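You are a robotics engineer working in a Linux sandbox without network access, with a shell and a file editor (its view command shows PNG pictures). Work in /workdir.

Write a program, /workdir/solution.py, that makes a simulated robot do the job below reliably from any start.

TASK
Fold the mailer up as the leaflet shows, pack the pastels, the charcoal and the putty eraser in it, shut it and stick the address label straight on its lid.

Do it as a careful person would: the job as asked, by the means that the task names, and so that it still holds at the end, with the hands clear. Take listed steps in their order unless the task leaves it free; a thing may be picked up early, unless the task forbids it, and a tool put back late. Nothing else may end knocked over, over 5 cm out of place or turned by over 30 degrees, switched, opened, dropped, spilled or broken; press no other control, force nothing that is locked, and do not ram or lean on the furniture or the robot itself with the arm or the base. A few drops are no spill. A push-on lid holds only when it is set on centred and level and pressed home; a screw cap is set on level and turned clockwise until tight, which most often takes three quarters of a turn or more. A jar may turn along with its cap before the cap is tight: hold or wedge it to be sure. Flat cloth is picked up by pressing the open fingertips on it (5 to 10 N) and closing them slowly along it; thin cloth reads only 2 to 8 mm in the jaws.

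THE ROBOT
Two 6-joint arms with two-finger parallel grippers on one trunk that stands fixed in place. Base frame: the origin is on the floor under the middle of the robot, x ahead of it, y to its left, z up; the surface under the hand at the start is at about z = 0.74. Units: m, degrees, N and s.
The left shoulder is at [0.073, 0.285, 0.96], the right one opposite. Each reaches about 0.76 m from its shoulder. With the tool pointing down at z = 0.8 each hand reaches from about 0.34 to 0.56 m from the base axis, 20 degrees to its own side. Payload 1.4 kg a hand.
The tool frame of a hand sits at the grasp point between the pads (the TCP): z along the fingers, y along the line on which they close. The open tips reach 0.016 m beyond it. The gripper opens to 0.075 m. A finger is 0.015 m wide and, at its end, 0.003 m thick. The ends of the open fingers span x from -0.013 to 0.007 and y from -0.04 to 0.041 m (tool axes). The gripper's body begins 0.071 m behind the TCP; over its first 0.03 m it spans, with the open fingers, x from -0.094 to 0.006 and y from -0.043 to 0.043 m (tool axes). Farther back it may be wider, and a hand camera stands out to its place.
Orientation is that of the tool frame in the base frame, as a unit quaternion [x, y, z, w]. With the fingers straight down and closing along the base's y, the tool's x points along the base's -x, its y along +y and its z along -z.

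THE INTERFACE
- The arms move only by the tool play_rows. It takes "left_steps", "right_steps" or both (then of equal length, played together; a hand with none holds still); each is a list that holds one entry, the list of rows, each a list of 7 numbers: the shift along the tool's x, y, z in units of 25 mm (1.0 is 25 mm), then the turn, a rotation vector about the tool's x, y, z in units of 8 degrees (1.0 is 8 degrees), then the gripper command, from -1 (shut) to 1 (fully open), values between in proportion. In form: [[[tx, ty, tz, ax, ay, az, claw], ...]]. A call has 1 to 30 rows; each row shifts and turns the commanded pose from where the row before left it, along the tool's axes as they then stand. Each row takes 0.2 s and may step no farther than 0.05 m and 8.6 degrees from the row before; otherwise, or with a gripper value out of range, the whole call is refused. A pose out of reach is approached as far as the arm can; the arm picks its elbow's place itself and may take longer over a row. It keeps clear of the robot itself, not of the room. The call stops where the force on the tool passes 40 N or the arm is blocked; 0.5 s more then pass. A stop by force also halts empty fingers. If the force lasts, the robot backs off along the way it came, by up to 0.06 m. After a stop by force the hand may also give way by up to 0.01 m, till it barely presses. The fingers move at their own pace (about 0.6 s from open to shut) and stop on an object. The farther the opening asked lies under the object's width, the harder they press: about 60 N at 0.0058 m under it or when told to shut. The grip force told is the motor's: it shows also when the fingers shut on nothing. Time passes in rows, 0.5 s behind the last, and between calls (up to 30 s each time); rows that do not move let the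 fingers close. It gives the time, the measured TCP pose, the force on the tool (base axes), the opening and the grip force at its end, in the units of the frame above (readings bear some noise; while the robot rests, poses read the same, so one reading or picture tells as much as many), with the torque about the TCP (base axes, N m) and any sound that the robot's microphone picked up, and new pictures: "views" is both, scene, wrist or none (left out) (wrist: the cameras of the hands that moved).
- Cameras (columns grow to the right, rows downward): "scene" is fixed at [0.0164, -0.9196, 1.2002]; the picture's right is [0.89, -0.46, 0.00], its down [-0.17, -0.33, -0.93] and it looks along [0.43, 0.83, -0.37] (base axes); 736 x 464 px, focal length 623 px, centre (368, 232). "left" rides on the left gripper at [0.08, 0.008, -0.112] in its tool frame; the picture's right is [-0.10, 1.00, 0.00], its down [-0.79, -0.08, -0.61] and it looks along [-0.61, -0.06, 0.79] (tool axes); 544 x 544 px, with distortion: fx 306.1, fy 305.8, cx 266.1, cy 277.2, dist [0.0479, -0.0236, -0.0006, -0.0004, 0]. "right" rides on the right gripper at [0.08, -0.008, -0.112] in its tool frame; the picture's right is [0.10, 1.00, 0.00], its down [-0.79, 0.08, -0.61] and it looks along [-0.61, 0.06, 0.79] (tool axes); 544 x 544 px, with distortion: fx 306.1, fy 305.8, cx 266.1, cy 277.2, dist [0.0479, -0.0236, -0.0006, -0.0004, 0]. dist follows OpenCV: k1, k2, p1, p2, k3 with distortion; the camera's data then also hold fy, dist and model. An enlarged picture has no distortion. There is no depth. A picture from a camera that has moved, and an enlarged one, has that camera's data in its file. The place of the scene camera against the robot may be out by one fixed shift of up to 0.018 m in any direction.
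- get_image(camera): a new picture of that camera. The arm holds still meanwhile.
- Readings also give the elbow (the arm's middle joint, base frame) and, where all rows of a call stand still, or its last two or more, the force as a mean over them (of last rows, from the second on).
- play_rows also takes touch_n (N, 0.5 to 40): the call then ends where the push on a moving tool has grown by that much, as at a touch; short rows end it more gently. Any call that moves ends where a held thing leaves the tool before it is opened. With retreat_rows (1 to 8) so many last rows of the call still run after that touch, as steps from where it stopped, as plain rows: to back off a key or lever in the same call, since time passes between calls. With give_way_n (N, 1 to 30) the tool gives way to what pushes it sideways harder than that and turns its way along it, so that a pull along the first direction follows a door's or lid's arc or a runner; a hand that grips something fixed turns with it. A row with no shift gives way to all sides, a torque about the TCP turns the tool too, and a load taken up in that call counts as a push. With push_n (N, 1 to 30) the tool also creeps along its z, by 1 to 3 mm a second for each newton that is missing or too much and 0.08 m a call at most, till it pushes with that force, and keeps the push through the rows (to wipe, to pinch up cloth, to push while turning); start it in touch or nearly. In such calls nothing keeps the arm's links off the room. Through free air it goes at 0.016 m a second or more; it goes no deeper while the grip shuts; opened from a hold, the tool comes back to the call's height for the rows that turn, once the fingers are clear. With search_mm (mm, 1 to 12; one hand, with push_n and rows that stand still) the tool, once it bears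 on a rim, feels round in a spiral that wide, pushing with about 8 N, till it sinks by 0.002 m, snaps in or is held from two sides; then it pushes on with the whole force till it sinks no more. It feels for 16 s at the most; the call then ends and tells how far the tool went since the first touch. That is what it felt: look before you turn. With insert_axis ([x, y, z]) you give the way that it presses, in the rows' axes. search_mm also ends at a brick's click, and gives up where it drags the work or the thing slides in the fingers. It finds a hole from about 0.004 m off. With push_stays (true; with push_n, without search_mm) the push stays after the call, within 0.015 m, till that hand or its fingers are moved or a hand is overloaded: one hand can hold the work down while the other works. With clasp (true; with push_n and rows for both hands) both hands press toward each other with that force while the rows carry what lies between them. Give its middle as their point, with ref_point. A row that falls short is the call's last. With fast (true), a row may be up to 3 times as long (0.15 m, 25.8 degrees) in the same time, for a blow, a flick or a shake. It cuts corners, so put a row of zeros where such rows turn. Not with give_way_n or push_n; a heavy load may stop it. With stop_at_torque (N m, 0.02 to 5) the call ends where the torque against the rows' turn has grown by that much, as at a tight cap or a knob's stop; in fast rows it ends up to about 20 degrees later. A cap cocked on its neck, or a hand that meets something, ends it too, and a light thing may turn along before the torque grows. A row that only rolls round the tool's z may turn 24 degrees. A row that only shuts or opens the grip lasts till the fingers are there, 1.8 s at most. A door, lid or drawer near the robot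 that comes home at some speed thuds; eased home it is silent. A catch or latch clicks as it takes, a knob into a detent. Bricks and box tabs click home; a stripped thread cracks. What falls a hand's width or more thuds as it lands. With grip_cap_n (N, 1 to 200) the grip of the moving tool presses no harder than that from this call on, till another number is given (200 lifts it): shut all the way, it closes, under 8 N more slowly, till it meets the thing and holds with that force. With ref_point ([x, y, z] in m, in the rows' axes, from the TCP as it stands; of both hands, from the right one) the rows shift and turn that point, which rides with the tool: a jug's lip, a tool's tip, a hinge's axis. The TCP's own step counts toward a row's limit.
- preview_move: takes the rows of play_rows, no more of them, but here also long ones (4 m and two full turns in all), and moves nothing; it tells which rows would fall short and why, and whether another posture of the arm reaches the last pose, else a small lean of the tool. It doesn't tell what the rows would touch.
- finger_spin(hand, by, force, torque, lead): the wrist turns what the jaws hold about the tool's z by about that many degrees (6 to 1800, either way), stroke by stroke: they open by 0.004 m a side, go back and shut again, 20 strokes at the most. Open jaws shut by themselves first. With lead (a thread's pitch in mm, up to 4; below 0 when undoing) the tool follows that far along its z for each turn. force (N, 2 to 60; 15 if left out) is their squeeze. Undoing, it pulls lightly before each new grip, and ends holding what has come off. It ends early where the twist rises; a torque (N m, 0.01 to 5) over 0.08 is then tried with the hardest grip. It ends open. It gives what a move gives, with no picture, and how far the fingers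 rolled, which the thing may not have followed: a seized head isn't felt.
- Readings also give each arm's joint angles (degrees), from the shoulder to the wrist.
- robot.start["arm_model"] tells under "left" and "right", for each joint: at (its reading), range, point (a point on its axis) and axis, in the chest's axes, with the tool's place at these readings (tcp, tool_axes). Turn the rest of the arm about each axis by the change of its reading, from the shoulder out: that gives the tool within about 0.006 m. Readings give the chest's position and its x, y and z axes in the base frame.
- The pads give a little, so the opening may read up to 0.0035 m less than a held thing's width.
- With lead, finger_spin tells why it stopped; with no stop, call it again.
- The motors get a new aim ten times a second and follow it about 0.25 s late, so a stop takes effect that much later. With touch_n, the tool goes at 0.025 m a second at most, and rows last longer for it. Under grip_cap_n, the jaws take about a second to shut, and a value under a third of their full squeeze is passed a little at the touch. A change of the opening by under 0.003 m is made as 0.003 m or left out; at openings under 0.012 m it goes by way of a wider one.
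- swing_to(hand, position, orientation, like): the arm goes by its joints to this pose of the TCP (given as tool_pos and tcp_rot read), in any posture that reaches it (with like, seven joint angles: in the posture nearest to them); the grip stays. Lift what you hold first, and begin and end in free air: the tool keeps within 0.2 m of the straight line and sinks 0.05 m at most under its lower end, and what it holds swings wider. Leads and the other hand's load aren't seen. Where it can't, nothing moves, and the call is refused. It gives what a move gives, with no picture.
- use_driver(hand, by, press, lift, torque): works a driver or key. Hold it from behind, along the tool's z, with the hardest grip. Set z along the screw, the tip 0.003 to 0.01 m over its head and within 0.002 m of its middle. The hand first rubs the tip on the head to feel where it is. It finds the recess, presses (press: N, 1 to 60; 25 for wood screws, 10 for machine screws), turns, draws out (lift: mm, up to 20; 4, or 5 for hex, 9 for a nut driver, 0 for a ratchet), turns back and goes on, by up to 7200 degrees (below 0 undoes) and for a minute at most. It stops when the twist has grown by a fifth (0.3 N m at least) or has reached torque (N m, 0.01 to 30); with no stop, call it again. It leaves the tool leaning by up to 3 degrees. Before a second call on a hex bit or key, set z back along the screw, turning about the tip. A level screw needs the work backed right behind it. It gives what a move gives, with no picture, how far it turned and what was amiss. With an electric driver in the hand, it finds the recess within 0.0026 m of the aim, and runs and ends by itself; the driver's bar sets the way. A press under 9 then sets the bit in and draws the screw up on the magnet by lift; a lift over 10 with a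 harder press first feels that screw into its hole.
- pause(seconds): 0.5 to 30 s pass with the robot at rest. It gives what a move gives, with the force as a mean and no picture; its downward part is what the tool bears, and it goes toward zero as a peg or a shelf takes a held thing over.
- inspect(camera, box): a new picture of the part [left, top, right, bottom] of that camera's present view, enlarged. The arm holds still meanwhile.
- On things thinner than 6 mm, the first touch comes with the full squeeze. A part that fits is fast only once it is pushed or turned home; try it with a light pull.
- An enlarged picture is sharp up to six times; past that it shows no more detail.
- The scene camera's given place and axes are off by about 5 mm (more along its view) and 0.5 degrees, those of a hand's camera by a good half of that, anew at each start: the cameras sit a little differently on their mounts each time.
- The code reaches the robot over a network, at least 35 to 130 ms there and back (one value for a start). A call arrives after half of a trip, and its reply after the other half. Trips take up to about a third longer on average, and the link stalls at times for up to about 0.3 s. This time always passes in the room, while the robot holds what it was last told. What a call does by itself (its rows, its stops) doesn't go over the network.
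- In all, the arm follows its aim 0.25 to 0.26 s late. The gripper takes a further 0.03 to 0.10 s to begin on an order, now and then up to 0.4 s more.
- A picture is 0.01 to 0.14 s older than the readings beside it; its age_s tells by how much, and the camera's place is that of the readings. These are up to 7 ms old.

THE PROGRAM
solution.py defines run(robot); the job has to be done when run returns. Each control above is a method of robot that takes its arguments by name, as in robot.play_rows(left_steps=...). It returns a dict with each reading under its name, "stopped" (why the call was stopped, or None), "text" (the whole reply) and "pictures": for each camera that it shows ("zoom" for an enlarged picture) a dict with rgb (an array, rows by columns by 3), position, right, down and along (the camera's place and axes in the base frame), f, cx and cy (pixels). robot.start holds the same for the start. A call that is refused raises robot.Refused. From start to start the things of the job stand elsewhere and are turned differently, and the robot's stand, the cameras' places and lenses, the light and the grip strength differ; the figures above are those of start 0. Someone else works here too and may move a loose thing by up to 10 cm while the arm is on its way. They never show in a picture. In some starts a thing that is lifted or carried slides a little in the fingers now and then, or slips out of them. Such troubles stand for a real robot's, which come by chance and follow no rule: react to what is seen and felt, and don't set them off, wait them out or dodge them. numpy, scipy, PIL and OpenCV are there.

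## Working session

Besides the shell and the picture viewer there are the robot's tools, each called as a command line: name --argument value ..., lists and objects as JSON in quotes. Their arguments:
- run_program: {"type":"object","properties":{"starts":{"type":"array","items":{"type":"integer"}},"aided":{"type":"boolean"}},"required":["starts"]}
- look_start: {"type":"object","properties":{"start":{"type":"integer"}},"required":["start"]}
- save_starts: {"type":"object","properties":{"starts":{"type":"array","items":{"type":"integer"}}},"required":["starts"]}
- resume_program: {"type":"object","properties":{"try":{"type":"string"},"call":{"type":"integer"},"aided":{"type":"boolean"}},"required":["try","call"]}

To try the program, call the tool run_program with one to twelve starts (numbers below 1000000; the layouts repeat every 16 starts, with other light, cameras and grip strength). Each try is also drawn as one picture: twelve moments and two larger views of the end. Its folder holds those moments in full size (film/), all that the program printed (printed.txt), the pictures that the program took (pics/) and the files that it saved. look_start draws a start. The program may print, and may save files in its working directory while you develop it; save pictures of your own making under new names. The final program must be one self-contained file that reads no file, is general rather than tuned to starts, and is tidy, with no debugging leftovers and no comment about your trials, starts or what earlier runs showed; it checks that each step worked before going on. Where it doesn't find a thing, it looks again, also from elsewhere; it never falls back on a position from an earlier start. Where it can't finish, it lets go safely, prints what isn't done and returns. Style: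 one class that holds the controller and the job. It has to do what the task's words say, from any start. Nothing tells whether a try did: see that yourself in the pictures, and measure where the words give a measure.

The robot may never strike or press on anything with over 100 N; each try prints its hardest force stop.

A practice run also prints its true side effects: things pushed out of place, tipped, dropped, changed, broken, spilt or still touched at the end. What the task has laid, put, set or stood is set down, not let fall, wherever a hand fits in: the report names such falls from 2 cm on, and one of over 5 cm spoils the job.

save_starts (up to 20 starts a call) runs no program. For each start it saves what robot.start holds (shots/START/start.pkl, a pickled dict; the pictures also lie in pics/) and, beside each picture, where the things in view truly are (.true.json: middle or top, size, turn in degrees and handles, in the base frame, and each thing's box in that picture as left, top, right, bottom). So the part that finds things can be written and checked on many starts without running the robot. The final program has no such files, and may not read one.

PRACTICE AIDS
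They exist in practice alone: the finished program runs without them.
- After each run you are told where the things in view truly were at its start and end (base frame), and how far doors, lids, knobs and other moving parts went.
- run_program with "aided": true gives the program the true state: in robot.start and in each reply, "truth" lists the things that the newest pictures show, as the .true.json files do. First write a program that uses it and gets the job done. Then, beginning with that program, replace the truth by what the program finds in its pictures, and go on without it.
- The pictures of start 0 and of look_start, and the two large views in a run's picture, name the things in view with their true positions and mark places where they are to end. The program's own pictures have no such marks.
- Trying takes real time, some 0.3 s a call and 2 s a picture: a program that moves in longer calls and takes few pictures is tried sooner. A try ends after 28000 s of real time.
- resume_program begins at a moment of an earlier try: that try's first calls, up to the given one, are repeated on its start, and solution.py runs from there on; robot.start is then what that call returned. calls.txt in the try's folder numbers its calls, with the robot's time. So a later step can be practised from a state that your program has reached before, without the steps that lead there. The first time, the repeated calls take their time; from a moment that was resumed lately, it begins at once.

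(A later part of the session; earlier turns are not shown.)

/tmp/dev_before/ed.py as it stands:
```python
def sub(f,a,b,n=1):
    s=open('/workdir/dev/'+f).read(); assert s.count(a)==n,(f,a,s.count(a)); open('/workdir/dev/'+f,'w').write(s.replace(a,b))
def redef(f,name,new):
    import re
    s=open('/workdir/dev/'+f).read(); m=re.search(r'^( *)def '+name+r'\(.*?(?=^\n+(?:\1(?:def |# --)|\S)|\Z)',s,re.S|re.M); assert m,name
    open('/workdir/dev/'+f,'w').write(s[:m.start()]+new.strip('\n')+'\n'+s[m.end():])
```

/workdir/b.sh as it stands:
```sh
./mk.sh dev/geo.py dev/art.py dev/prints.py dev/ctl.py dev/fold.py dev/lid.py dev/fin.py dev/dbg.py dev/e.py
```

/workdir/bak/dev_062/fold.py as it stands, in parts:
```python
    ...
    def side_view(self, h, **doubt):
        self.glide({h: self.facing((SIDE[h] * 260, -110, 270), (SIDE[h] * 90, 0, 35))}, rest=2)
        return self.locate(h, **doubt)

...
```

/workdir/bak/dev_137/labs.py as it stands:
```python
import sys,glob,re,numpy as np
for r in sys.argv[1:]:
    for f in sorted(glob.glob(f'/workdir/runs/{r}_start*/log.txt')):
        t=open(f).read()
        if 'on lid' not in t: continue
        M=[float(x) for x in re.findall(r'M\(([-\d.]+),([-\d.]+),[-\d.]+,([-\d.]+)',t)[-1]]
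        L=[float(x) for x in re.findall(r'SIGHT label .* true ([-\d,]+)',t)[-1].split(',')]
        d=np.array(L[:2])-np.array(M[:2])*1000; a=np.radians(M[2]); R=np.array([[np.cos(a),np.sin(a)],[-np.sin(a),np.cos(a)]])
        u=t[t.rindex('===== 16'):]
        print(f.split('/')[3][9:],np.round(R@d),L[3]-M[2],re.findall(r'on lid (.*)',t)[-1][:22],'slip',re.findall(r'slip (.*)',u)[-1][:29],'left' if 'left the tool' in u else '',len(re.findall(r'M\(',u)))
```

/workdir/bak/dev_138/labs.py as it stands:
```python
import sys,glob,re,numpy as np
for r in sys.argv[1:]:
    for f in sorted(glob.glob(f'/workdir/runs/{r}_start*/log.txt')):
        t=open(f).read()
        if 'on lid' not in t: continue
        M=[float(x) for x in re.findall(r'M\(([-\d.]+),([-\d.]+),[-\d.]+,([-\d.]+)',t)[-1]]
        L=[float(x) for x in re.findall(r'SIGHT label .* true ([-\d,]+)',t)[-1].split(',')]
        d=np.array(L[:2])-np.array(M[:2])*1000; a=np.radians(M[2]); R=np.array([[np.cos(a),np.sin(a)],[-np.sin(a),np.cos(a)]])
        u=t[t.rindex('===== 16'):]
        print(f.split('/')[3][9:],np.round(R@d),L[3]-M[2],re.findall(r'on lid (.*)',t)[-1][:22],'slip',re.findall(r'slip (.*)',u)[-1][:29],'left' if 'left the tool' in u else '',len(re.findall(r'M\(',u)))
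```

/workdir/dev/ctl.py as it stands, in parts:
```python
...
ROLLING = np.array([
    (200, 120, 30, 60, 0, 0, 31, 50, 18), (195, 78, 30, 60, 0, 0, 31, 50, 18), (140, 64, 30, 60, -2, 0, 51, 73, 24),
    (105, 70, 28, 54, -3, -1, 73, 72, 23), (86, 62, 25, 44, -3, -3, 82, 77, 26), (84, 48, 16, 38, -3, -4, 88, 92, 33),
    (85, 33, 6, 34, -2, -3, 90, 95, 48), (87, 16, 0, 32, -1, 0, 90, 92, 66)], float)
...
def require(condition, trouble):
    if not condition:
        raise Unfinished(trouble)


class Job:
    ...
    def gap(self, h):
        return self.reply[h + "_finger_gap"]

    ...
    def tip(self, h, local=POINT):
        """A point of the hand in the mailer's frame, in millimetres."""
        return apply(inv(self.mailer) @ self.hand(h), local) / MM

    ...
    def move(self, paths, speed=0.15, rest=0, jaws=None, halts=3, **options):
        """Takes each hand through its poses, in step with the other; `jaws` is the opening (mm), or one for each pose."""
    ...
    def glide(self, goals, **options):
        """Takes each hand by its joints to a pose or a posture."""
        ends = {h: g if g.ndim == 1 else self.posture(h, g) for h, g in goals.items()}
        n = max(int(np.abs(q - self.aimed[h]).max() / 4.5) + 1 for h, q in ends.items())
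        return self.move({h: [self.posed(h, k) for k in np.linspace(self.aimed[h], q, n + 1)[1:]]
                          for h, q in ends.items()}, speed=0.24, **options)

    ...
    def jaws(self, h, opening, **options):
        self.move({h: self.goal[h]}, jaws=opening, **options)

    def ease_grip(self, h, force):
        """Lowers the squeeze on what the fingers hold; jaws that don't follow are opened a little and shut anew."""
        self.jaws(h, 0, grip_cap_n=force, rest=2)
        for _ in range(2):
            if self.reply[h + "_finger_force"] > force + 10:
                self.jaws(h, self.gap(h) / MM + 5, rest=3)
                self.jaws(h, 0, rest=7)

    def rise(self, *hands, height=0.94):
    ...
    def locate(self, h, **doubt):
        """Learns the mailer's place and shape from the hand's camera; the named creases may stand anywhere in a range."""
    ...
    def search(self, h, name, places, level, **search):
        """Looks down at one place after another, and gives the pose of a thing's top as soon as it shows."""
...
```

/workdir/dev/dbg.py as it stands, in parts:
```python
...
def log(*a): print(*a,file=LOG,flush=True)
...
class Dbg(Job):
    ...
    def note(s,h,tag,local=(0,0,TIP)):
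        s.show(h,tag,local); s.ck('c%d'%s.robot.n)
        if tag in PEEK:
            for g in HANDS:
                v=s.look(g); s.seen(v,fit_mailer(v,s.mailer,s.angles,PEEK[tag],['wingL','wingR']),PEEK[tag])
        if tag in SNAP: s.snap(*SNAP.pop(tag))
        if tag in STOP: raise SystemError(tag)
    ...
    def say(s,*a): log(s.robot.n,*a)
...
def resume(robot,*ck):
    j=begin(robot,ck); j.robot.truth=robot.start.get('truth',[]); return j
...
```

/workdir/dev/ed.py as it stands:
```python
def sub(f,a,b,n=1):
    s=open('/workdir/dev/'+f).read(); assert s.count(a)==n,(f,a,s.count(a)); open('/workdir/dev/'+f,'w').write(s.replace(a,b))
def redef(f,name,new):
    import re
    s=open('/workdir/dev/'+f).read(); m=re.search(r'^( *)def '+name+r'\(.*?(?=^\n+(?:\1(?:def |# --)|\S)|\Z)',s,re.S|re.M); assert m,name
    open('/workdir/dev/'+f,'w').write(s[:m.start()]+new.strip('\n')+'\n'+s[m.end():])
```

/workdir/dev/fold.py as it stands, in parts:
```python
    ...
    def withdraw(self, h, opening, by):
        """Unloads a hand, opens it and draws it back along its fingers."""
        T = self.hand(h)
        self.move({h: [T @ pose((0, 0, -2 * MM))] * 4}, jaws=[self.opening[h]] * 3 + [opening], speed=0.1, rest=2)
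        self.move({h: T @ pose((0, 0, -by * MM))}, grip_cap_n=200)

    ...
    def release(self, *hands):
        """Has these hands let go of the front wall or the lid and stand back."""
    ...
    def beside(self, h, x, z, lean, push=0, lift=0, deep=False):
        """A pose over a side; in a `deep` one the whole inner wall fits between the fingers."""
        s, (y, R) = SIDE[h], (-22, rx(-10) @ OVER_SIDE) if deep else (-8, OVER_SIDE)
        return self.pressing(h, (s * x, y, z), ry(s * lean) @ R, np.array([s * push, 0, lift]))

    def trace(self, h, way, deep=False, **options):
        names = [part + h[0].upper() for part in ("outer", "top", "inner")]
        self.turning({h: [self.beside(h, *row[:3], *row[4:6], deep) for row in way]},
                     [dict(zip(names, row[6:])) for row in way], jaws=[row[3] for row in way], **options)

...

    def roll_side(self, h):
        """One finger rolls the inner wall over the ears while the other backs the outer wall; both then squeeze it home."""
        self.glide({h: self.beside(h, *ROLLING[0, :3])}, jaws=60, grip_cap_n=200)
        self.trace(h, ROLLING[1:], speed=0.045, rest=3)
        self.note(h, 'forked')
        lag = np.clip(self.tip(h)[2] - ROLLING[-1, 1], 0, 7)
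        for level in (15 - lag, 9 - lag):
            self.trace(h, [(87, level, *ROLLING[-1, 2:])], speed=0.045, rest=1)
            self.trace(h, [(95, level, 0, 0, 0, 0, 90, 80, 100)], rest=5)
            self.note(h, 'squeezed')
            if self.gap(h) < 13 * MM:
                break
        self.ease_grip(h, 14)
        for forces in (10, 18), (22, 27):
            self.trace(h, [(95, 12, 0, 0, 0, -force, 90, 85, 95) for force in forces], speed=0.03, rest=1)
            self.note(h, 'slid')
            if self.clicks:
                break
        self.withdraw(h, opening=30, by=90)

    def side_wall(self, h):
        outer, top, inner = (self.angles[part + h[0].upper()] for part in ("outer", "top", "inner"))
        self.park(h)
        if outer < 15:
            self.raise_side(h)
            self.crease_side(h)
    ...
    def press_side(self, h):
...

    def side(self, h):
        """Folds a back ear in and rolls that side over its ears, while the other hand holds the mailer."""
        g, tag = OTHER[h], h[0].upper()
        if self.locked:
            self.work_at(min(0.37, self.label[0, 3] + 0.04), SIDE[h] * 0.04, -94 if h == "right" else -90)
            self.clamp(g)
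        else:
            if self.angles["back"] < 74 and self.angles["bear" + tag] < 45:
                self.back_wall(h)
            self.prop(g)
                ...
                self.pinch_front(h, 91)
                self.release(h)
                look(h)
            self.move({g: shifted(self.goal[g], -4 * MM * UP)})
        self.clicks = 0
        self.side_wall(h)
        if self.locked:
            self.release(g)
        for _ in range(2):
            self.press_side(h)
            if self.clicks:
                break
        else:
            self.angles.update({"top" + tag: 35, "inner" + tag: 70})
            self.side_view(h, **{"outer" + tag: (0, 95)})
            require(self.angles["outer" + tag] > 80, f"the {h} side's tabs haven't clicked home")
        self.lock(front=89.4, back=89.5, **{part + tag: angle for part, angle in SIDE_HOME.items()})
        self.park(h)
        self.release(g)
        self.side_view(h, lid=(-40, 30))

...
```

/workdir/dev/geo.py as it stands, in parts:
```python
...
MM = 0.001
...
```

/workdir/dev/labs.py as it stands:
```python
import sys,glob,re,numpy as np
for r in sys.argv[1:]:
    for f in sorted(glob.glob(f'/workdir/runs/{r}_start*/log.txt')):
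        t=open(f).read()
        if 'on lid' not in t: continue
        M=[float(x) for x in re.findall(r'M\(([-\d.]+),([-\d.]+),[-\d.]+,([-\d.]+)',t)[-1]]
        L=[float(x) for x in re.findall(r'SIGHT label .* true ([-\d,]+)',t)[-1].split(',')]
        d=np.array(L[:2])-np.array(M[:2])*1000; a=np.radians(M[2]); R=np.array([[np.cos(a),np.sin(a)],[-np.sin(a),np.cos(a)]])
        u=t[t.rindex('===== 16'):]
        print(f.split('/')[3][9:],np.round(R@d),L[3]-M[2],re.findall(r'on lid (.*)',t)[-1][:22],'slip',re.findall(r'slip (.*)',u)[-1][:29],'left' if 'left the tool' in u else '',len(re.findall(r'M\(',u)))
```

```bash
cd /workdir; python3 - <<'EOF'
import re,glob,collections
C=collections.Counter()
for f in sorted(glob.glob('runs/*_start*/log.txt')):
    step=''
    for l in open(f):
        if l.startswith('====='): step=l[6:8].strip()
        if 'heard' in l: C[step,re.search(r'heard: ([a-z, ]*)',l)[1].strip()]+=1
print(C)
exec(open('/workdir/dev/ed.py').read())
redef('fold.py','roll_side','''    def roll_side(self, h):
        """One finger rolls the inner wall over the ears while the other backs the outer wall."""
        self.glide({h: self.beside(h, *ROLLING[0, :3])}, jaws=60, grip_cap_n=200)
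        self.trace(h, ROLLING[1:], speed=0.045, rest=3)
        self.note(h, 'forked')
        self.seat_side(h)

    def seat_side(self, h):
        """Squeezes the inner wall against the outer one and rubs it down, which takes its tabs into their slots."""
        lag = np.clip(self.tip(h)[2] - ROLLING[-1, 1], 0, 7)
        for level in (15 - lag, 9 - lag):
            self.trace(h, [(87, level, *ROLLING[-1, 2:])], speed=0.045, rest=1)
            self.trace(h, [(95, level, 0, 0, 0, 0, 90, 80, 100)], rest=5)
            self.note(h, 'squeezed')
            if self.gap(h) < 13 * MM:
                break
        for squeeze, forces in (14, (10, 18)), (12, (22, 26)), (9, (22, 26)):
            self.ease_grip(h, squeeze)
            self.trace(h, [(95, 12, 0, 0, 0, -force, 90, 85, 95) for force in forces], speed=0.03, rest=1)
            self.note(h, 'slid')
            self.say('grip', self.reply[h + "_finger_force"])
            if self.clicks:
                break
        self.withdraw(h, opening=30, by=90)
''')
sub('fold.py','''        for _ in range(2):
            self.press_side(h)
            if self.clicks:
                break
        else:
            self.angles.update({"top" + tag: 35, "inner" + tag: 70})
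            self.side_view(h, **{"outer" + tag: (0, 95)})
            require(self.angles["outer" + tag] > 80, f"the {h} side's tabs haven't clicked home")
''','''        self.press_side(h)
        for _ in range(2):
            if not self.clicks:
                self.reseat_side(h)
''')
sub('fold.py','''    def side(self, h):
''','''    def reseat_side(self, h):
        """Rubs a side down once more whose tabs haven't been heard, if it still stands."""
        tag = h[0].upper()
        self.angles.update({"top" + tag: 35, "inner" + tag: 70})
        self.side_view(h, **{"outer" + tag: (0, 95)})
        require(self.angles["outer" + tag] > 80, f"the {h} side's tabs haven't clicked home")
        self.angles.update({"outer" + tag: 90, "top" + tag: 75, "inner" + tag: 104})
        self.locate(h)
        self.glide({h: self.beside(h, 93, 110, 0)}, jaws=40)
        self.move({h: self.beside(h, 93, ROLLING[-1, 1], 0)}, speed=0.06, rest=2)
        self.seat_side(h)
        self.press_side(h)

    def side(self, h):
''')
EOF
cat > dev/e.py <<'EOF'
def exp(robot):
    j=resume(robot,'138_start199','c287'); h='left'; g='right'; s=-1
    j.withdraw(h, opening=30, by=90); j.release(g)
    j.press_side(h)
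    j.reseat_side(h)
EOF
./b.sh
```

```text
Counter({('6', 'click, click'): 133, ('7', 'click, click'): 127, ('', 'click, click'): 7})
built
```

resume_program --try "138_start199" --call 287 --aided true

```text
start 199: the program ran to its end; ended at 779 s after 24 calls; force stops 0; side effects: none; picture: runs/141_start199/film.png
truly, at the start (base frame, m): mailer middle [0.454, -0.063, 0.741], turned -57.0 degrees; pastels middle [0.541, -0.469, 0.757], turned -108.0 degrees; mailer inside top [0.458, -0.061, 0.743], turned -57.0 degrees; charcoal middle [0.471, -0.442, 0.756], turned -114.0 degrees; putty eraser middle [0.408, -0.429, 0.756], turned -103.0 degrees; label middle [0.448, 0.33, 0.815], turned -90.0 degrees; label feeder middle [0.474, 0.33, 0.777], turned -90.0 degrees; folded orange t-shirt middle [0.472, 0.535, 0.771], turned -89.0 degrees; folded orange t-shirt middle [0.481, 0.528, 0.75], turned -91.0 degrees; mailer right front ear middle [0.442, -0.215, 0.741], turned to -0.0 degrees (shut 90.0, open 0.0); mailer front wall middle [0.375, -0.114, 0.741], turned to 0.0 degrees (shut 90.0, open 0.0); mailer left inner wall middle [0.34, 0.115, 0.741], turned to 0.0 degrees (shut 90.0, open 0.0); picking board middle [0.48, -0.446, 0.744], turned -111.0 degrees; mailer right outer wall middle [0.527, -0.175, 0.741], turned to -0.0 degrees (shut 90.0, open 0.0); mailer left wall top middle [0.361, 0.083, 0.741], turned to 0.0 degrees (shut 90.0, open 0.0); mailer right wall top middle [0.548, -0.208, 0.741], turned to 0.0 degrees (shut 90.0, open 0.0)
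truly, at the end (base frame, m): mailer middle [0.369, -0.063, 0.741], turned -88.0 degrees; pastels middle [0.541, -0.469, 0.757], turned -108.0 degrees; mailer inside top [0.373, -0.063, 0.743], turned -88.0 degrees; charcoal middle [0.471, -0.442, 0.756], turned -114.0 degrees; putty eraser middle [0.408, -0.429, 0.756], turned -103.0 degrees; mailer left wall top middle [0.366, 0.032, 0.813], turned to 85.3 degrees (shut 90.0, open 0.0); mailer left lid wing middle [0.446, 0.053, 0.866], turned to 1.1 degrees (shut 90.0, open 0.0); mailer left inner wall middle [0.366, 0.028, 0.778], turned to 94.1 degrees (shut 90.0, open 0.0); mailer left outer wall middle [0.366, 0.035, 0.777], turned to 89.6 degrees (shut 90.0, open 0.0); mailer left front ear middle [0.333, 0.03, 0.776], turned to 89.5 degrees (shut 90.0, open 0.0); mailer left back ear middle [0.399, 0.033, 0.776], turned to 89.5 degrees (shut 90.0, open 0.0); mailer lid middle [0.451, -0.06, 0.866], turned to -21.3 degrees (shut 90.0, open 0.0); mailer front wall middle [0.31, -0.066, 0.777], turned to 89.2 degrees (shut 90.0, open 0.0); mailer back wall middle [0.429, -0.061, 0.777], turned to 89.1 degrees (shut 90.0, open 0.0); mailer tuck flap middle [0.485, -0.059, 0.948], turned to -0.1 degrees (shut 90.0, open 0.0); mailer right wall top middle [0.373, -0.159, 0.813], turned to 87.4 degrees (shut 90.0, open 0.0)
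truly, parts that move: mailer right front ear turns from 90 (shut) to 0 (open) degrees: -0 at the start, -0 to 89.5 on the way, 89.5 at the end; mailer front wall turns from 90 (shut) to 0 (open) degrees: 0 at the start, 0 to 89.2 on the way, 89.2 at the end; mailer left inner wall turns from 90 (shut) to 0 (open) degrees: 0 at the start, 0 to 109.8 on the way, 94.1 at the end; mailer right outer wall turns from 90 (shut) to 0 (open) degrees: -0 at the start, -0 to 89.6 on the way, 89.6 at the end; mailer left wall top turns from 90 (shut) to 0 (open) degrees: 0 at the start, 0 to 86.1 on the way, 85.3 at the end; mailer right wall top turns from 90 (shut) to 0 (open) degrees: 0 at the start, 0 to 87.5 on the way, 87.4 at the end; mailer left outer wall turns from 90 (shut) to 0 (open) degrees: 90 at the start, 89.6 to 90.3 on the way, 89.6 at the end; mailer left front ear turns from 90 (shut) to 0 (open) degrees: 89.6 at the start, 89.5 to 90 on the way, 89.5 at the end
```

```bash
cd /workdir; cut -c1-200 runs/141_start199/log.txt
cat > dev/e.py <<'EOF'
def exp(robot):
    j=resume(robot,'138_start199','c287'); h='left'; g='right'; s=-1
    for squeeze, forces in (14, (10, 18)), (12, (22, 26)), (9, (22, 26)):
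        j.ease_grip(h, squeeze)
        j.trace(h, [(95, 12, 0, 0, 0, -force, 90, 85, 95) for force in forces], speed=0.03, rest=1)
        j.note(h, 'slid'); j.say('grip', j.reply[h + "_finger_force"], j.gap(h))
    j.withdraw(h, opening=30, by=90); j.release(g)
    j.press_side(h)
EOF
./b.sh
```

```text
295 pressed l p -97.1,-5.9,69.7 d 13,-12,-18 F -2,-1,27 g0 M(0.368,-0.058,0.741,-89.0,t0) back=87 front=87 innerL=109 lid=-21
298 SEE l 0.64/323 mv 1.1,2.8,1.1 err 9,1,-0 fearL=81(90) outerL=94(90) topL=35(70) innerL=70(109)
299 SEE l 0.64/327 mv 0.1,-0.3,0.0 err 9,0,-0 fearL=81(90) outerL=94(90) topL=75(70) innerL=104(109)
303 squeezed l p -90.7,-9.5,13.8 d -4,1,-1 F 4,3,3 g8 M(0.369,-0.063,0.743,-88.0,t1) 
   # 305 play_rows  heard: click, click
305 slid l p -91.6,-10.3,10.8 d -12,-12,-11 F 1,-3,22 g9 M(0.369,-0.063,0.742,-88.0,t0) back=88 front=88 innerL=99 topL=81
305 grip 16.7
310 pressed l p -95.3,-4.6,69.0 d 11,-13,-18 F -3,-2,25 g0 M(0.369,-0.063,0.741,-88.0,t0) back=89 front=89 innerL=94 topL=86
built
```

resume_program --try "138_start199" --call 287 --aided true

```text
start 199: the program ran to its end; ended at 769 s after 21 calls; force stops 0; side effects: none; picture: runs/142_start199/film.png
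truly, at the start (base frame, m): mailer middle [0.454, -0.063, 0.741], turned -57.0 degrees; pastels middle [0.541, -0.469, 0.757], turned -108.0 degrees; mailer inside top [0.458, -0.061, 0.743], turned -57.0 degrees; charcoal middle [0.471, -0.442, 0.756], turned -114.0 degrees; putty eraser middle [0.408, -0.429, 0.756], turned -103.0 degrees; label middle [0.448, 0.33, 0.815], turned -90.0 degrees; label feeder middle [0.474, 0.33, 0.777], turned -90.0 degrees; folded orange t-shirt middle [0.472, 0.535, 0.771], turned -89.0 degrees; folded orange t-shirt middle [0.481, 0.528, 0.75], turned -91.0 degrees; mailer right front ear middle [0.442, -0.215, 0.741], turned to -0.0 degrees (shut 90.0, open 0.0); mailer front wall middle [0.375, -0.114, 0.741], turned to 0.0 degrees (shut 90.0, open 0.0); mailer left inner wall middle [0.34, 0.115, 0.741], turned to 0.0 degrees (shut 90.0, open 0.0); picking board middle [0.48, -0.446, 0.744], turned -111.0 degrees; mailer right outer wall middle [0.527, -0.175, 0.741], turned to -0.0 degrees (shut 90.0, open 0.0); mailer left wall top middle [0.361, 0.083, 0.741], turned to 0.0 degrees (shut 90.0, open 0.0); mailer right wall top middle [0.548, -0.208, 0.741], turned to 0.0 degrees (shut 90.0, open 0.0)
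truly, at the end (base frame, m): mailer middle [0.366, -0.058, 0.741], turned -89.0 degrees; pastels middle [0.541, -0.469, 0.757], turned -108.0 degrees; mailer inside top [0.37, -0.058, 0.743], turned -89.0 degrees; charcoal middle [0.471, -0.442, 0.756], turned -114.0 degrees; putty eraser middle [0.408, -0.429, 0.756], turned -103.0 degrees; mailer left wall top middle [0.364, 0.038, 0.813], turned to 89.3 degrees (shut 90.0, open 0.0); mailer left lid wing middle [0.444, 0.058, 0.866], turned to 1.1 degrees (shut 90.0, open 0.0); mailer left inner wall middle [0.364, 0.034, 0.778], turned to 90.1 degrees (shut 90.0, open 0.0); mailer left outer wall middle [0.364, 0.041, 0.777], turned to 89.6 degrees (shut 90.0, open 0.0); mailer left front ear middle [0.331, 0.037, 0.776], turned to 89.5 degrees (shut 90.0, open 0.0); mailer left back ear middle [0.397, 0.038, 0.776], turned to 89.5 degrees (shut 90.0, open 0.0); mailer lid middle [0.448, -0.056, 0.866], turned to -21.2 degrees (shut 90.0, open 0.0); mailer front wall middle [0.307, -0.059, 0.777], turned to 89.2 degrees (shut 90.0, open 0.0); mailer back wall middle [0.426, -0.056, 0.777], turned to 89.1 degrees (shut 90.0, open 0.0); mailer tuck flap middle [0.481, -0.055, 0.948], turned to -0.1 degrees (shut 90.0, open 0.0); mailer right wall top middle [0.368, -0.153, 0.813], turned to 87.4 degrees (shut 90.0, open 0.0)
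truly, parts that move: mailer right front ear turns from 90 (shut) to 0 (open) degrees: -0 at the start, -0 to 89.5 on the way, 89.5 at the end; mailer front wall turns from 90 (shut) to 0 (open) degrees: 0 at the start, 0 to 89.2 on the way, 89.2 at the end; mailer left inner wall turns from 90 (shut) to 0 (open) degrees: 0 at the start, 0 to 109.9 on the way, 90.1 at the end; mailer right outer wall turns from 90 (shut) to 0 (open) degrees: -0 at the start, -0 to 89.6 on the way, 89.6 at the end; mailer left wall top turns from 90 (shut) to 0 (open) degrees: 0 at the start, 0 to 90.3 on the way, 89.3 at the end; mailer right wall top turns from 90 (shut) to 0 (open) degrees: 0 at the start, 0 to 87.5 on the way, 87.4 at the end; mailer left outer wall turns from 90 (shut) to 0 (open) degrees: 90 at the start, 89.6 to 90 on the way, 89.6 at the end; mailer left front ear turns from 90 (shut) to 0 (open) degrees: 89.6 at the start, 89.5 to 89.6 on the way, 89.5 at the end
```

```bash
cd /workdir; cut -c1-200 runs/142_start199/log.txt
```

```text
291 slid l p -94.3,-9.4,10.2 d -9,-13,-10 F 1,0,20 g9 M(0.368,-0.058,0.741,-89.0,t0) back=87 lid=-21
291 grip 20.3 0.009
293 slid l p -95.8,-11.2,8.1 d -11,-18,-13 F -1,-1,25 g9 innerL=103 topL=78
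293 grip 21.7 0.009
   # 295 play_rows  heard: click, click
299 slid l p -94.4,-15.8,1.3 d -12,-13,-6 F 3,3,12 g9 M(0.368,-0.057,0.742,-89.0,t0) back=89 innerL=100 topL=81
299 grip 32.8 0.0087
307 pressed l p -97.1,-3.6,68.3 d 13,-14,-17 F -2,-1,27 g0 M(0.366,-0.058,0.741,-89.0,t0) front=89 innerL=90 topL=90
```

```bash
cd /workdir; python3 - <<'EOF'
exec(open('/workdir/dev/ed.py').read())
redef('ctl.py','ease_grip','''    def ease_grip(self, h, force):
        """Lowers the squeeze on what the fingers hold; jaws that don't follow are opened a little and shut anew."""
        self.jaws(h, 0, grip_cap_n=force, rest=2)
        if self.reply[h + "_finger_force"] > force + 10:
            self.jaws(h, self.gap(h) / MM + 6, grip_cap_n=200, rest=2)
            self.jaws(h, 0, rest=5)
            self.jaws(h, 0, grip_cap_n=force, rest=2)
''')
sub('fold.py','''        for squeeze, forces in (14, (10, 18)), (12, (22, 26)), (9, (22, 26)):
            self.ease_grip(h, squeeze)
''','''        self.ease_grip(h, 14)
        for forces in (10, 18), (22, 27):
''')
sub('fold.py','''        self.angles.update({"outer" + tag: 90, "top" + tag: 75, "inner" + tag: 104})
        self.locate(h)
''','')
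EOF
cat > dev/e.py <<'EOF'
def exp(robot):
    j=resume(robot,'138_start199','c287'); h='left'; g='right'; s=-1
    j.ease_grip(h, 14)
    for forces in (10, 18), (22, 27):
        j.trace(h, [(95, 12, 0, 0, 0, -force, 90, 85, 95) for force in forces], speed=0.03, rest=1)
        j.note(h, 'slid'); j.say('grip', j.reply[h + "_finger_force"], j.gap(h))
        if j.clicks: break
    j.withdraw(h, opening=30, by=90); j.release(g)
    j.press_side(h)
EOF
./b.sh
```

```text
built
```

resume_program --try "138_start199" --call 287 --aided true

```text
start 199: the program ran to its end; ended at 759 s after 15 calls; force stops 0; side effects: none; picture: runs/143_start199/film.png
truly, at the start (base frame, m): mailer middle [0.454, -0.063, 0.741], turned -57.0 degrees; pastels middle [0.541, -0.469, 0.757], turned -108.0 degrees; mailer inside top [0.458, -0.061, 0.743], turned -57.0 degrees; charcoal middle [0.471, -0.442, 0.756], turned -114.0 degrees; putty eraser middle [0.408, -0.429, 0.756], turned -103.0 degrees; label middle [0.448, 0.33, 0.815], turned -90.0 degrees; label feeder middle [0.474, 0.33, 0.777], turned -90.0 degrees; folded orange t-shirt middle [0.472, 0.535, 0.771], turned -89.0 degrees; folded orange t-shirt middle [0.481, 0.528, 0.75], turned -91.0 degrees; mailer right front ear middle [0.442, -0.215, 0.741], turned to -0.0 degrees (shut 90.0, open 0.0); mailer front wall middle [0.375, -0.114, 0.741], turned to 0.0 degrees (shut 90.0, open 0.0); mailer left inner wall middle [0.34, 0.115, 0.741], turned to 0.0 degrees (shut 90.0, open 0.0); picking board middle [0.48, -0.446, 0.744], turned -111.0 degrees; mailer right outer wall middle [0.527, -0.175, 0.741], turned to -0.0 degrees (shut 90.0, open 0.0); mailer left wall top middle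 [0.361, 0.083, 0.741], turned to 0.0 degrees (shut 90.0, open 0.0); mailer right wall top middle [0.548, -0.208, 0.741], turned to 0.0 degrees (shut 90.0, open 0.0)
truly, at the end (base frame, m): mailer middle [0.366, -0.058, 0.741], turned -89.0 degrees; pastels middle [0.541, -0.469, 0.757], turned -108.0 degrees; mailer inside top [0.37, -0.058, 0.743], turned -89.0 degrees; charcoal middle [0.471, -0.442, 0.756], turned -114.0 degrees; putty eraser middle [0.408, -0.429, 0.756], turned -103.0 degrees; mailer left wall top middle [0.364, 0.037, 0.813], turned to 88.6 degrees (shut 90.0, open 0.0); mailer left lid wing middle [0.445, 0.057, 0.866], turned to 1.1 degrees (shut 90.0, open 0.0); mailer left inner wall middle [0.364, 0.033, 0.778], turned to 90.8 degrees (shut 90.0, open 0.0); mailer left outer wall middle [0.364, 0.041, 0.777], turned to 89.6 degrees (shut 90.0, open 0.0); mailer left front ear middle [0.331, 0.037, 0.776], turned to 89.5 degrees (shut 90.0, open 0.0); mailer left back ear middle [0.397, 0.038, 0.776], turned to 89.5 degrees (shut 90.0, open 0.0); mailer lid middle [0.447, -0.056, 0.866], turned to -21.2 degrees (shut 90.0, open 0.0); mailer front wall middle [0.306, -0.059, 0.777], turned to 89.2 degrees (shut 90.0, open 0.0); mailer back wall middle [0.425, -0.057, 0.777], turned to 89.1 degrees (shut 90.0, open 0.0); mailer tuck flap middle [0.481, -0.056, 0.948], turned to -0.1 degrees (shut 90.0, open 0.0); mailer right wall top middle [0.368, -0.153, 0.813], turned to 87.4 degrees (shut 90.0, open 0.0)
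truly, parts that move: mailer right front ear turns from 90 (shut) to 0 (open) degrees: -0 at the start, -0 to 89.5 on the way, 89.5 at the end; mailer front wall turns from 90 (shut) to 0 (open) degrees: 0 at the start, 0 to 89.2 on the way, 89.2 at the end; mailer left inner wall turns from 90 (shut) to 0 (open) degrees: 0 at the start, 0 to 109.8 on the way, 90.8 at the end; mailer right outer wall turns from 90 (shut) to 0 (open) degrees: -0 at the start, -0 to 89.6 on the way, 89.6 at the end; mailer left wall top turns from 90 (shut) to 0 (open) degrees: 0 at the start, 0 to 89.7 on the way, 88.6 at the end; mailer right wall top turns from 90 (shut) to 0 (open) degrees: 0 at the start, 0 to 87.5 on the way, 87.4 at the end; mailer left outer wall turns from 90 (shut) to 0 (open) degrees: 90 at the start, 89.6 to 90.2 on the way, 89.6 at the end; mailer left front ear turns from 90 (shut) to 0 (open) degrees: 89.6 at the start, 89.5 to 89.8 on the way, 89.5 at the end
```

```bash
cd /workdir; cut -c1-200 runs/143_start199/log.txt; python3 dev/labs.py 137 138 | cut -c1-200
```

```text
292 slid l p -94.4,-9.5,10.2 d -9,-13,-10 F -2,-2,19 g9 M(0.368,-0.058,0.741,-89.0,t0) back=87 innerL=105 lid=-21 topL=75
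292 grip 17.0 0.009
   # 293 play_rows  heard: click, click
293 slid l p -96.1,-12.0,7.5 d -11,-18,-13 F 0,-0,25 g9 back=88 innerL=100 topL=81
293 grip 18.0 0.009
301 pressed l p -96.2,-6.1,67.7 d 12,-12,-16 F 1,1,26 g0 M(0.366,-0.058,0.741,-89.0,t0) front=89 innerL=91 topL=90
180 [3. 3.] -1.0 [6.974 2.973] 1.500000 slip [0.268 2.46  1.834] 0.9805537  1
181 [3. 2.] 0.0 [6.044 3.001] 2.499999 slip [-6.755  4.582  2.654] 3.2676  3
182 [-1.  4.] 0.0 [3.001 3.965] 2.000000 slip [0.285 2.227 2.293] 2.6772266  2
183 [ 9. -0.] -1.0 [9.983 1.   ] 0.999999 slip [-2.061  5.059  3.852] 2.6392  1
184 [12. -1.] -1.0 [13.    -1.991] 0.5000 slip [-1.634  2.796  1.895] 2.2015  2
185 [7. 2.] 0.0 [6. 2.] 1.500000000000 slip [1.616 0.213 1.742] 1.6927293 left 1
186 [4. 3.] 0.0 [7.034 3.036] 1.999999 slip [-3.58   4.493  2.588] 2.9175  3
187 [7. 0.] -1.0 [6.026 1.   ] 1.499999 slip [0.888 3.719 2.907] 1.7035814  1
188 [-1.  3.] 1.0 [6.955 3.043] 2.500000 slip [-5.496  2.649  2.065] 2.0938  3
189 [5. 1.] -2.0 [10.  1.] -9.192782466 slip [-6.92   5.602  4.855] 5.9400  2
190 [9. 2.] 1.0 [10.052  1.001] 2.9999 slip [0.807 5.471 1.273] 2.0479773  2
191 [6. 2.] 1.0 [8. 4.] 3.0 slip [-6.565  3.404  2.034] 2.5332  4
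192 [11. -0.] 0.0 [11.     0.026] 1.4999 slip [-3.12   2.997  1.366] 2.3841  2
193 [0. 4.] 1.0 [6. 2.] 1.999999999999 slip [1.088 2.306 1.616] 2.4381323  4
194 [13. -0.] -2.0 [12. -0.] -2.848812944 slip [-5.302  6.607  4.16 ] 2.5741  2
195 [6. 2.] 1.0 [7.043 1.045] 2.499999 slip [-0.958  4.346  1.841] 4.1440  2
197 [8. 2.] 1.0 [9.001 3.956] 2.500000 slip [-10.863   5.482   4.005] 3.6  3
202 [2. 4.] 0.0 [3.956 2.999] 2.500000 slip [2.441 0.499 1.608] 1.7524202  1
203 [11.  1.] 0.0 [10.  0.] 1.9999999999 slip [-3.803  5.313  2.392] 2.3798  2
204 [1. 3.] 0.0 [6.974 2.973] 1.499999 slip [-6.773  6.689  4.014] 0.9962  2
205 [11.  0.] 0.0 [ 8.974 -1.027] 1.5000 slip [-2.524  5.085  2.969] 2.0197  2
207 [-0.  6.] 1.0 [6. 4.] 2.500000000000 slip [-5.209  5.708  3.639] 2.7059  4
```

```bash
cd /workdir && cp -r dev bak/dev_144 && python3 dev/final.py && cp solution.py bak/final_144.py && wc solution.py && grep -n "open(\|pickle\|truth\|debug\|dbg\|LAST" solution.py | head -20
```

```text
2037 lines
  2037  13643 106471 solution.py
```

```bash
cd /workdir && python3 -c "
import ast;t=ast.parse(open('solution.py').read())
print([ (type(n).__name__, getattr(n,'name',None)) for n in t.body if isinstance(n,(ast.ClassDef,ast.FunctionDef))])
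import solution" && sed -n 1,60p solution.py && tail -60 solution.py
```

```text
[('FunctionDef', 'turn'), ('FunctionDef', 'rx'), ('FunctionDef', 'ry'), ('FunctionDef', 'rz'), ('FunctionDef', 'pose'), ('FunctionDef', 'inv'), ('FunctionDef', 'apply'), ('FunctionDef', 'twist'), ('FunctionDef', 'untwist'), ('FunctionDef', 'unit'), ('FunctionDef', 'flat_pose'), ('FunctionDef', 'yaw_of'), ('FunctionDef', 'down'), ('FunctionDef', 'aim'), ('FunctionDef', 'hand_at'), ('FunctionDef', 'blend'), ('FunctionDef', 'shifted'), ('FunctionDef', 'inside'), ('FunctionDef', 'outline'), ('FunctionDef', 'build_panels'), ('FunctionDef', 'panel_poses'), ('FunctionDef', 'crease_moment'), ('FunctionDef', 'grip_on'), ('FunctionDef', 'blank_edges'), ('FunctionDef', 'hand_hulls'), ('FunctionDef', 'finger_ribs'), ('FunctionDef', 'finger_edges'), ('FunctionDef', 'make_view'), ('FunctionDef', 'project'), ('FunctionDef', 'sample'), ('FunctionDef', 'hide'), ('FunctionDef', 'edge_pixels'), ('FunctionDef', 'find_steps'), ('FunctionDef', 'solve'), ('FunctionDef', 'table_map'), ('FunctionDef', 'find_blank'), ('FunctionDef', 'fit_blank'), ('FunctionDef', 'fit_mount'), ('FunctionDef', 'make_chain'), ('FunctionDef', 'forward'), ('FunctionDef', 'true_forward'), ('FunctionDef', 'any_inverse'), ('FunctionDef', 'inverse'), ('FunctionDef', 'build_rim'), ('FunctionDef', 'rim_edges'), ('FunctionDef', 'card_depth'), ('FunctionDef', 'shown_rim'), ('FunctionDef', 'agreement'), ('FunctionDef', 'fit_mailer'), ('FunctionDef', 'painted'), ('FunctionDef', 'likeness'), ('FunctionDef', 'find_print'), ('FunctionDef', 'rim'), ('FunctionDef', 'fit_label'), ('ClassDef', 'Unfinished'), ('FunctionDef', 'require'), ('ClassDef', 'Job'), ('FunctionDef', 'run')]
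"""Folds a flat mailer blank into a box, packs three things in it, shuts it and sticks the address label on its lid.

The hands' cameras first look at the flat blank from many postures, which tells where the soft arms truly are. From then
on a model of the mailer's panels is fitted to the pictures, to guide each fold and to check it. A step that has not had
its effect is taken up again after a new look.
"""
import re
from functools import partial
from types import SimpleNamespace

import cv2
import numpy as np
from scipy.spatial.transform import Rotation

HANDS = ("left", "right")
OTHER = {"left": "right", "right": "left"}
SIDE = {"left": -1, "right": 1}
TABLE = 0.74
CARD = 0.003
TIP = 0.016
MM = 0.001


# ---------------------------------------------------------------- geometry

def turn(axis, degrees):
    return cv2.Rodrigues(np.array(axis, float) * np.radians(degrees))[0]


def rx(degrees):
    return turn((1, 0, 0), degrees)


def ry(degrees):
    return turn((0, 1, 0), degrees)


def rz(degrees):
    return turn((0, 0, 1), degrees)


def pose(p=(0, 0, 0), R=np.eye(3)):
    T = np.eye(4)
    T[:3, :3], T[:3, 3] = R, p
    return T


def inv(T):
    return pose(-T[:3, :3].T @ T[:3, 3], T[:3, :3].T)


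def apply(T, points):
    return np.asarray(points, float) @ T[:3, :3].T + T[:3, 3]


def twist(v):
    return pose(v[:3], cv2.Rodrigues(np.array(v[3:6], float))[0])


def untwist(T):

    def look_again(self, creases):
        """Finds the mailer anew, and how the creases that were last worked on stand."""
        doubt = {name: (-45, 125) for name in creases if name not in self.locked}
        for h in HANDS if any(name.endswith("L") for name in creases) else HANDS[::-1]:
            if h not in self.holding:
                if self.tried(self.side_view, h, **doubt):
                    return
                self.park(h)

    def tried(self, action, *args, **options):
        try:
            action(*args, **options)
            return True
        except (Unfinished, self.robot.Refused, np.linalg.LinAlgError) as trouble:
            print("Trouble:", trouble)
            return False

    def attempt(self, step, creases):
        for keep in [("front", "lid")] * 2 + [()] * 3:
            if self.tried(step):
                return True
            if self.mailer is not None:
                if not self.tried(self.let_go, keep):
                    self.tried(self.let_go)
                self.tried(self.look_again, creases)
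        return False

    def steps(self):
        """The job: each step's name, its method and the creases that it works on."""
        h, g = HANDS if self.home is None or self.label[1, 3] > min(0.355, self.label[0, 3]) else HANDS[::-1]
        H, G = h[0].upper(), g[0].upper()
        return [("find the mailer", self.survey, []),
                ("lay the blank square", self.square_up, []),
                ("fold up the front wall", partial(self.front_wall, h), ["front"]),
                ("fold in one front ear", partial(self.front_ear, g), ["front", "fear" + G]),
                ("fold in the other front ear", partial(self.front_ear, h), ["front", "fear" + H]),
                ("fold up the back wall", partial(self.back_wall, h), ["back", "lid"]),
                ("roll in one side", partial(self.side, h), ["back", "lid", "outer" + H, "inner" + H]),
                ("roll in the other side", partial(self.side, g), ["outer" + G, "inner" + G]),
                ("set the mailer ready", self.present_tray, ["lid"]),
                *[(f"pack the {name}", partial(self.pack, name), ["lid"]) for name in PACKING],
                ("fold the tuck flap", self.fold_tuck, ["lid", "tuck"]),
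                ("fold the right wing", partial(self.fold_wing, "right"), ["lid", "wingR"]),
                ("fold the left wing", partial(self.fold_wing, "left"), ["lid", "wingL"]),
                ("shut the lid", self.shut, ["lid"]),
                ("lay the label on the lid", self.stick_label, []),
                ("press the label on", self.press_label, [])]

    def run(self):
        for i in range(len(self.steps())):
            name, step, creases = self.steps()[i]
            if not self.attempt(step, creases):
                print("Not done:", "; ".join(name for name, _, _ in self.steps()[i:]))
                return
        print("The mailer is folded, packed, shut and labelled.")


def run(robot):
    Job(robot).run()
```

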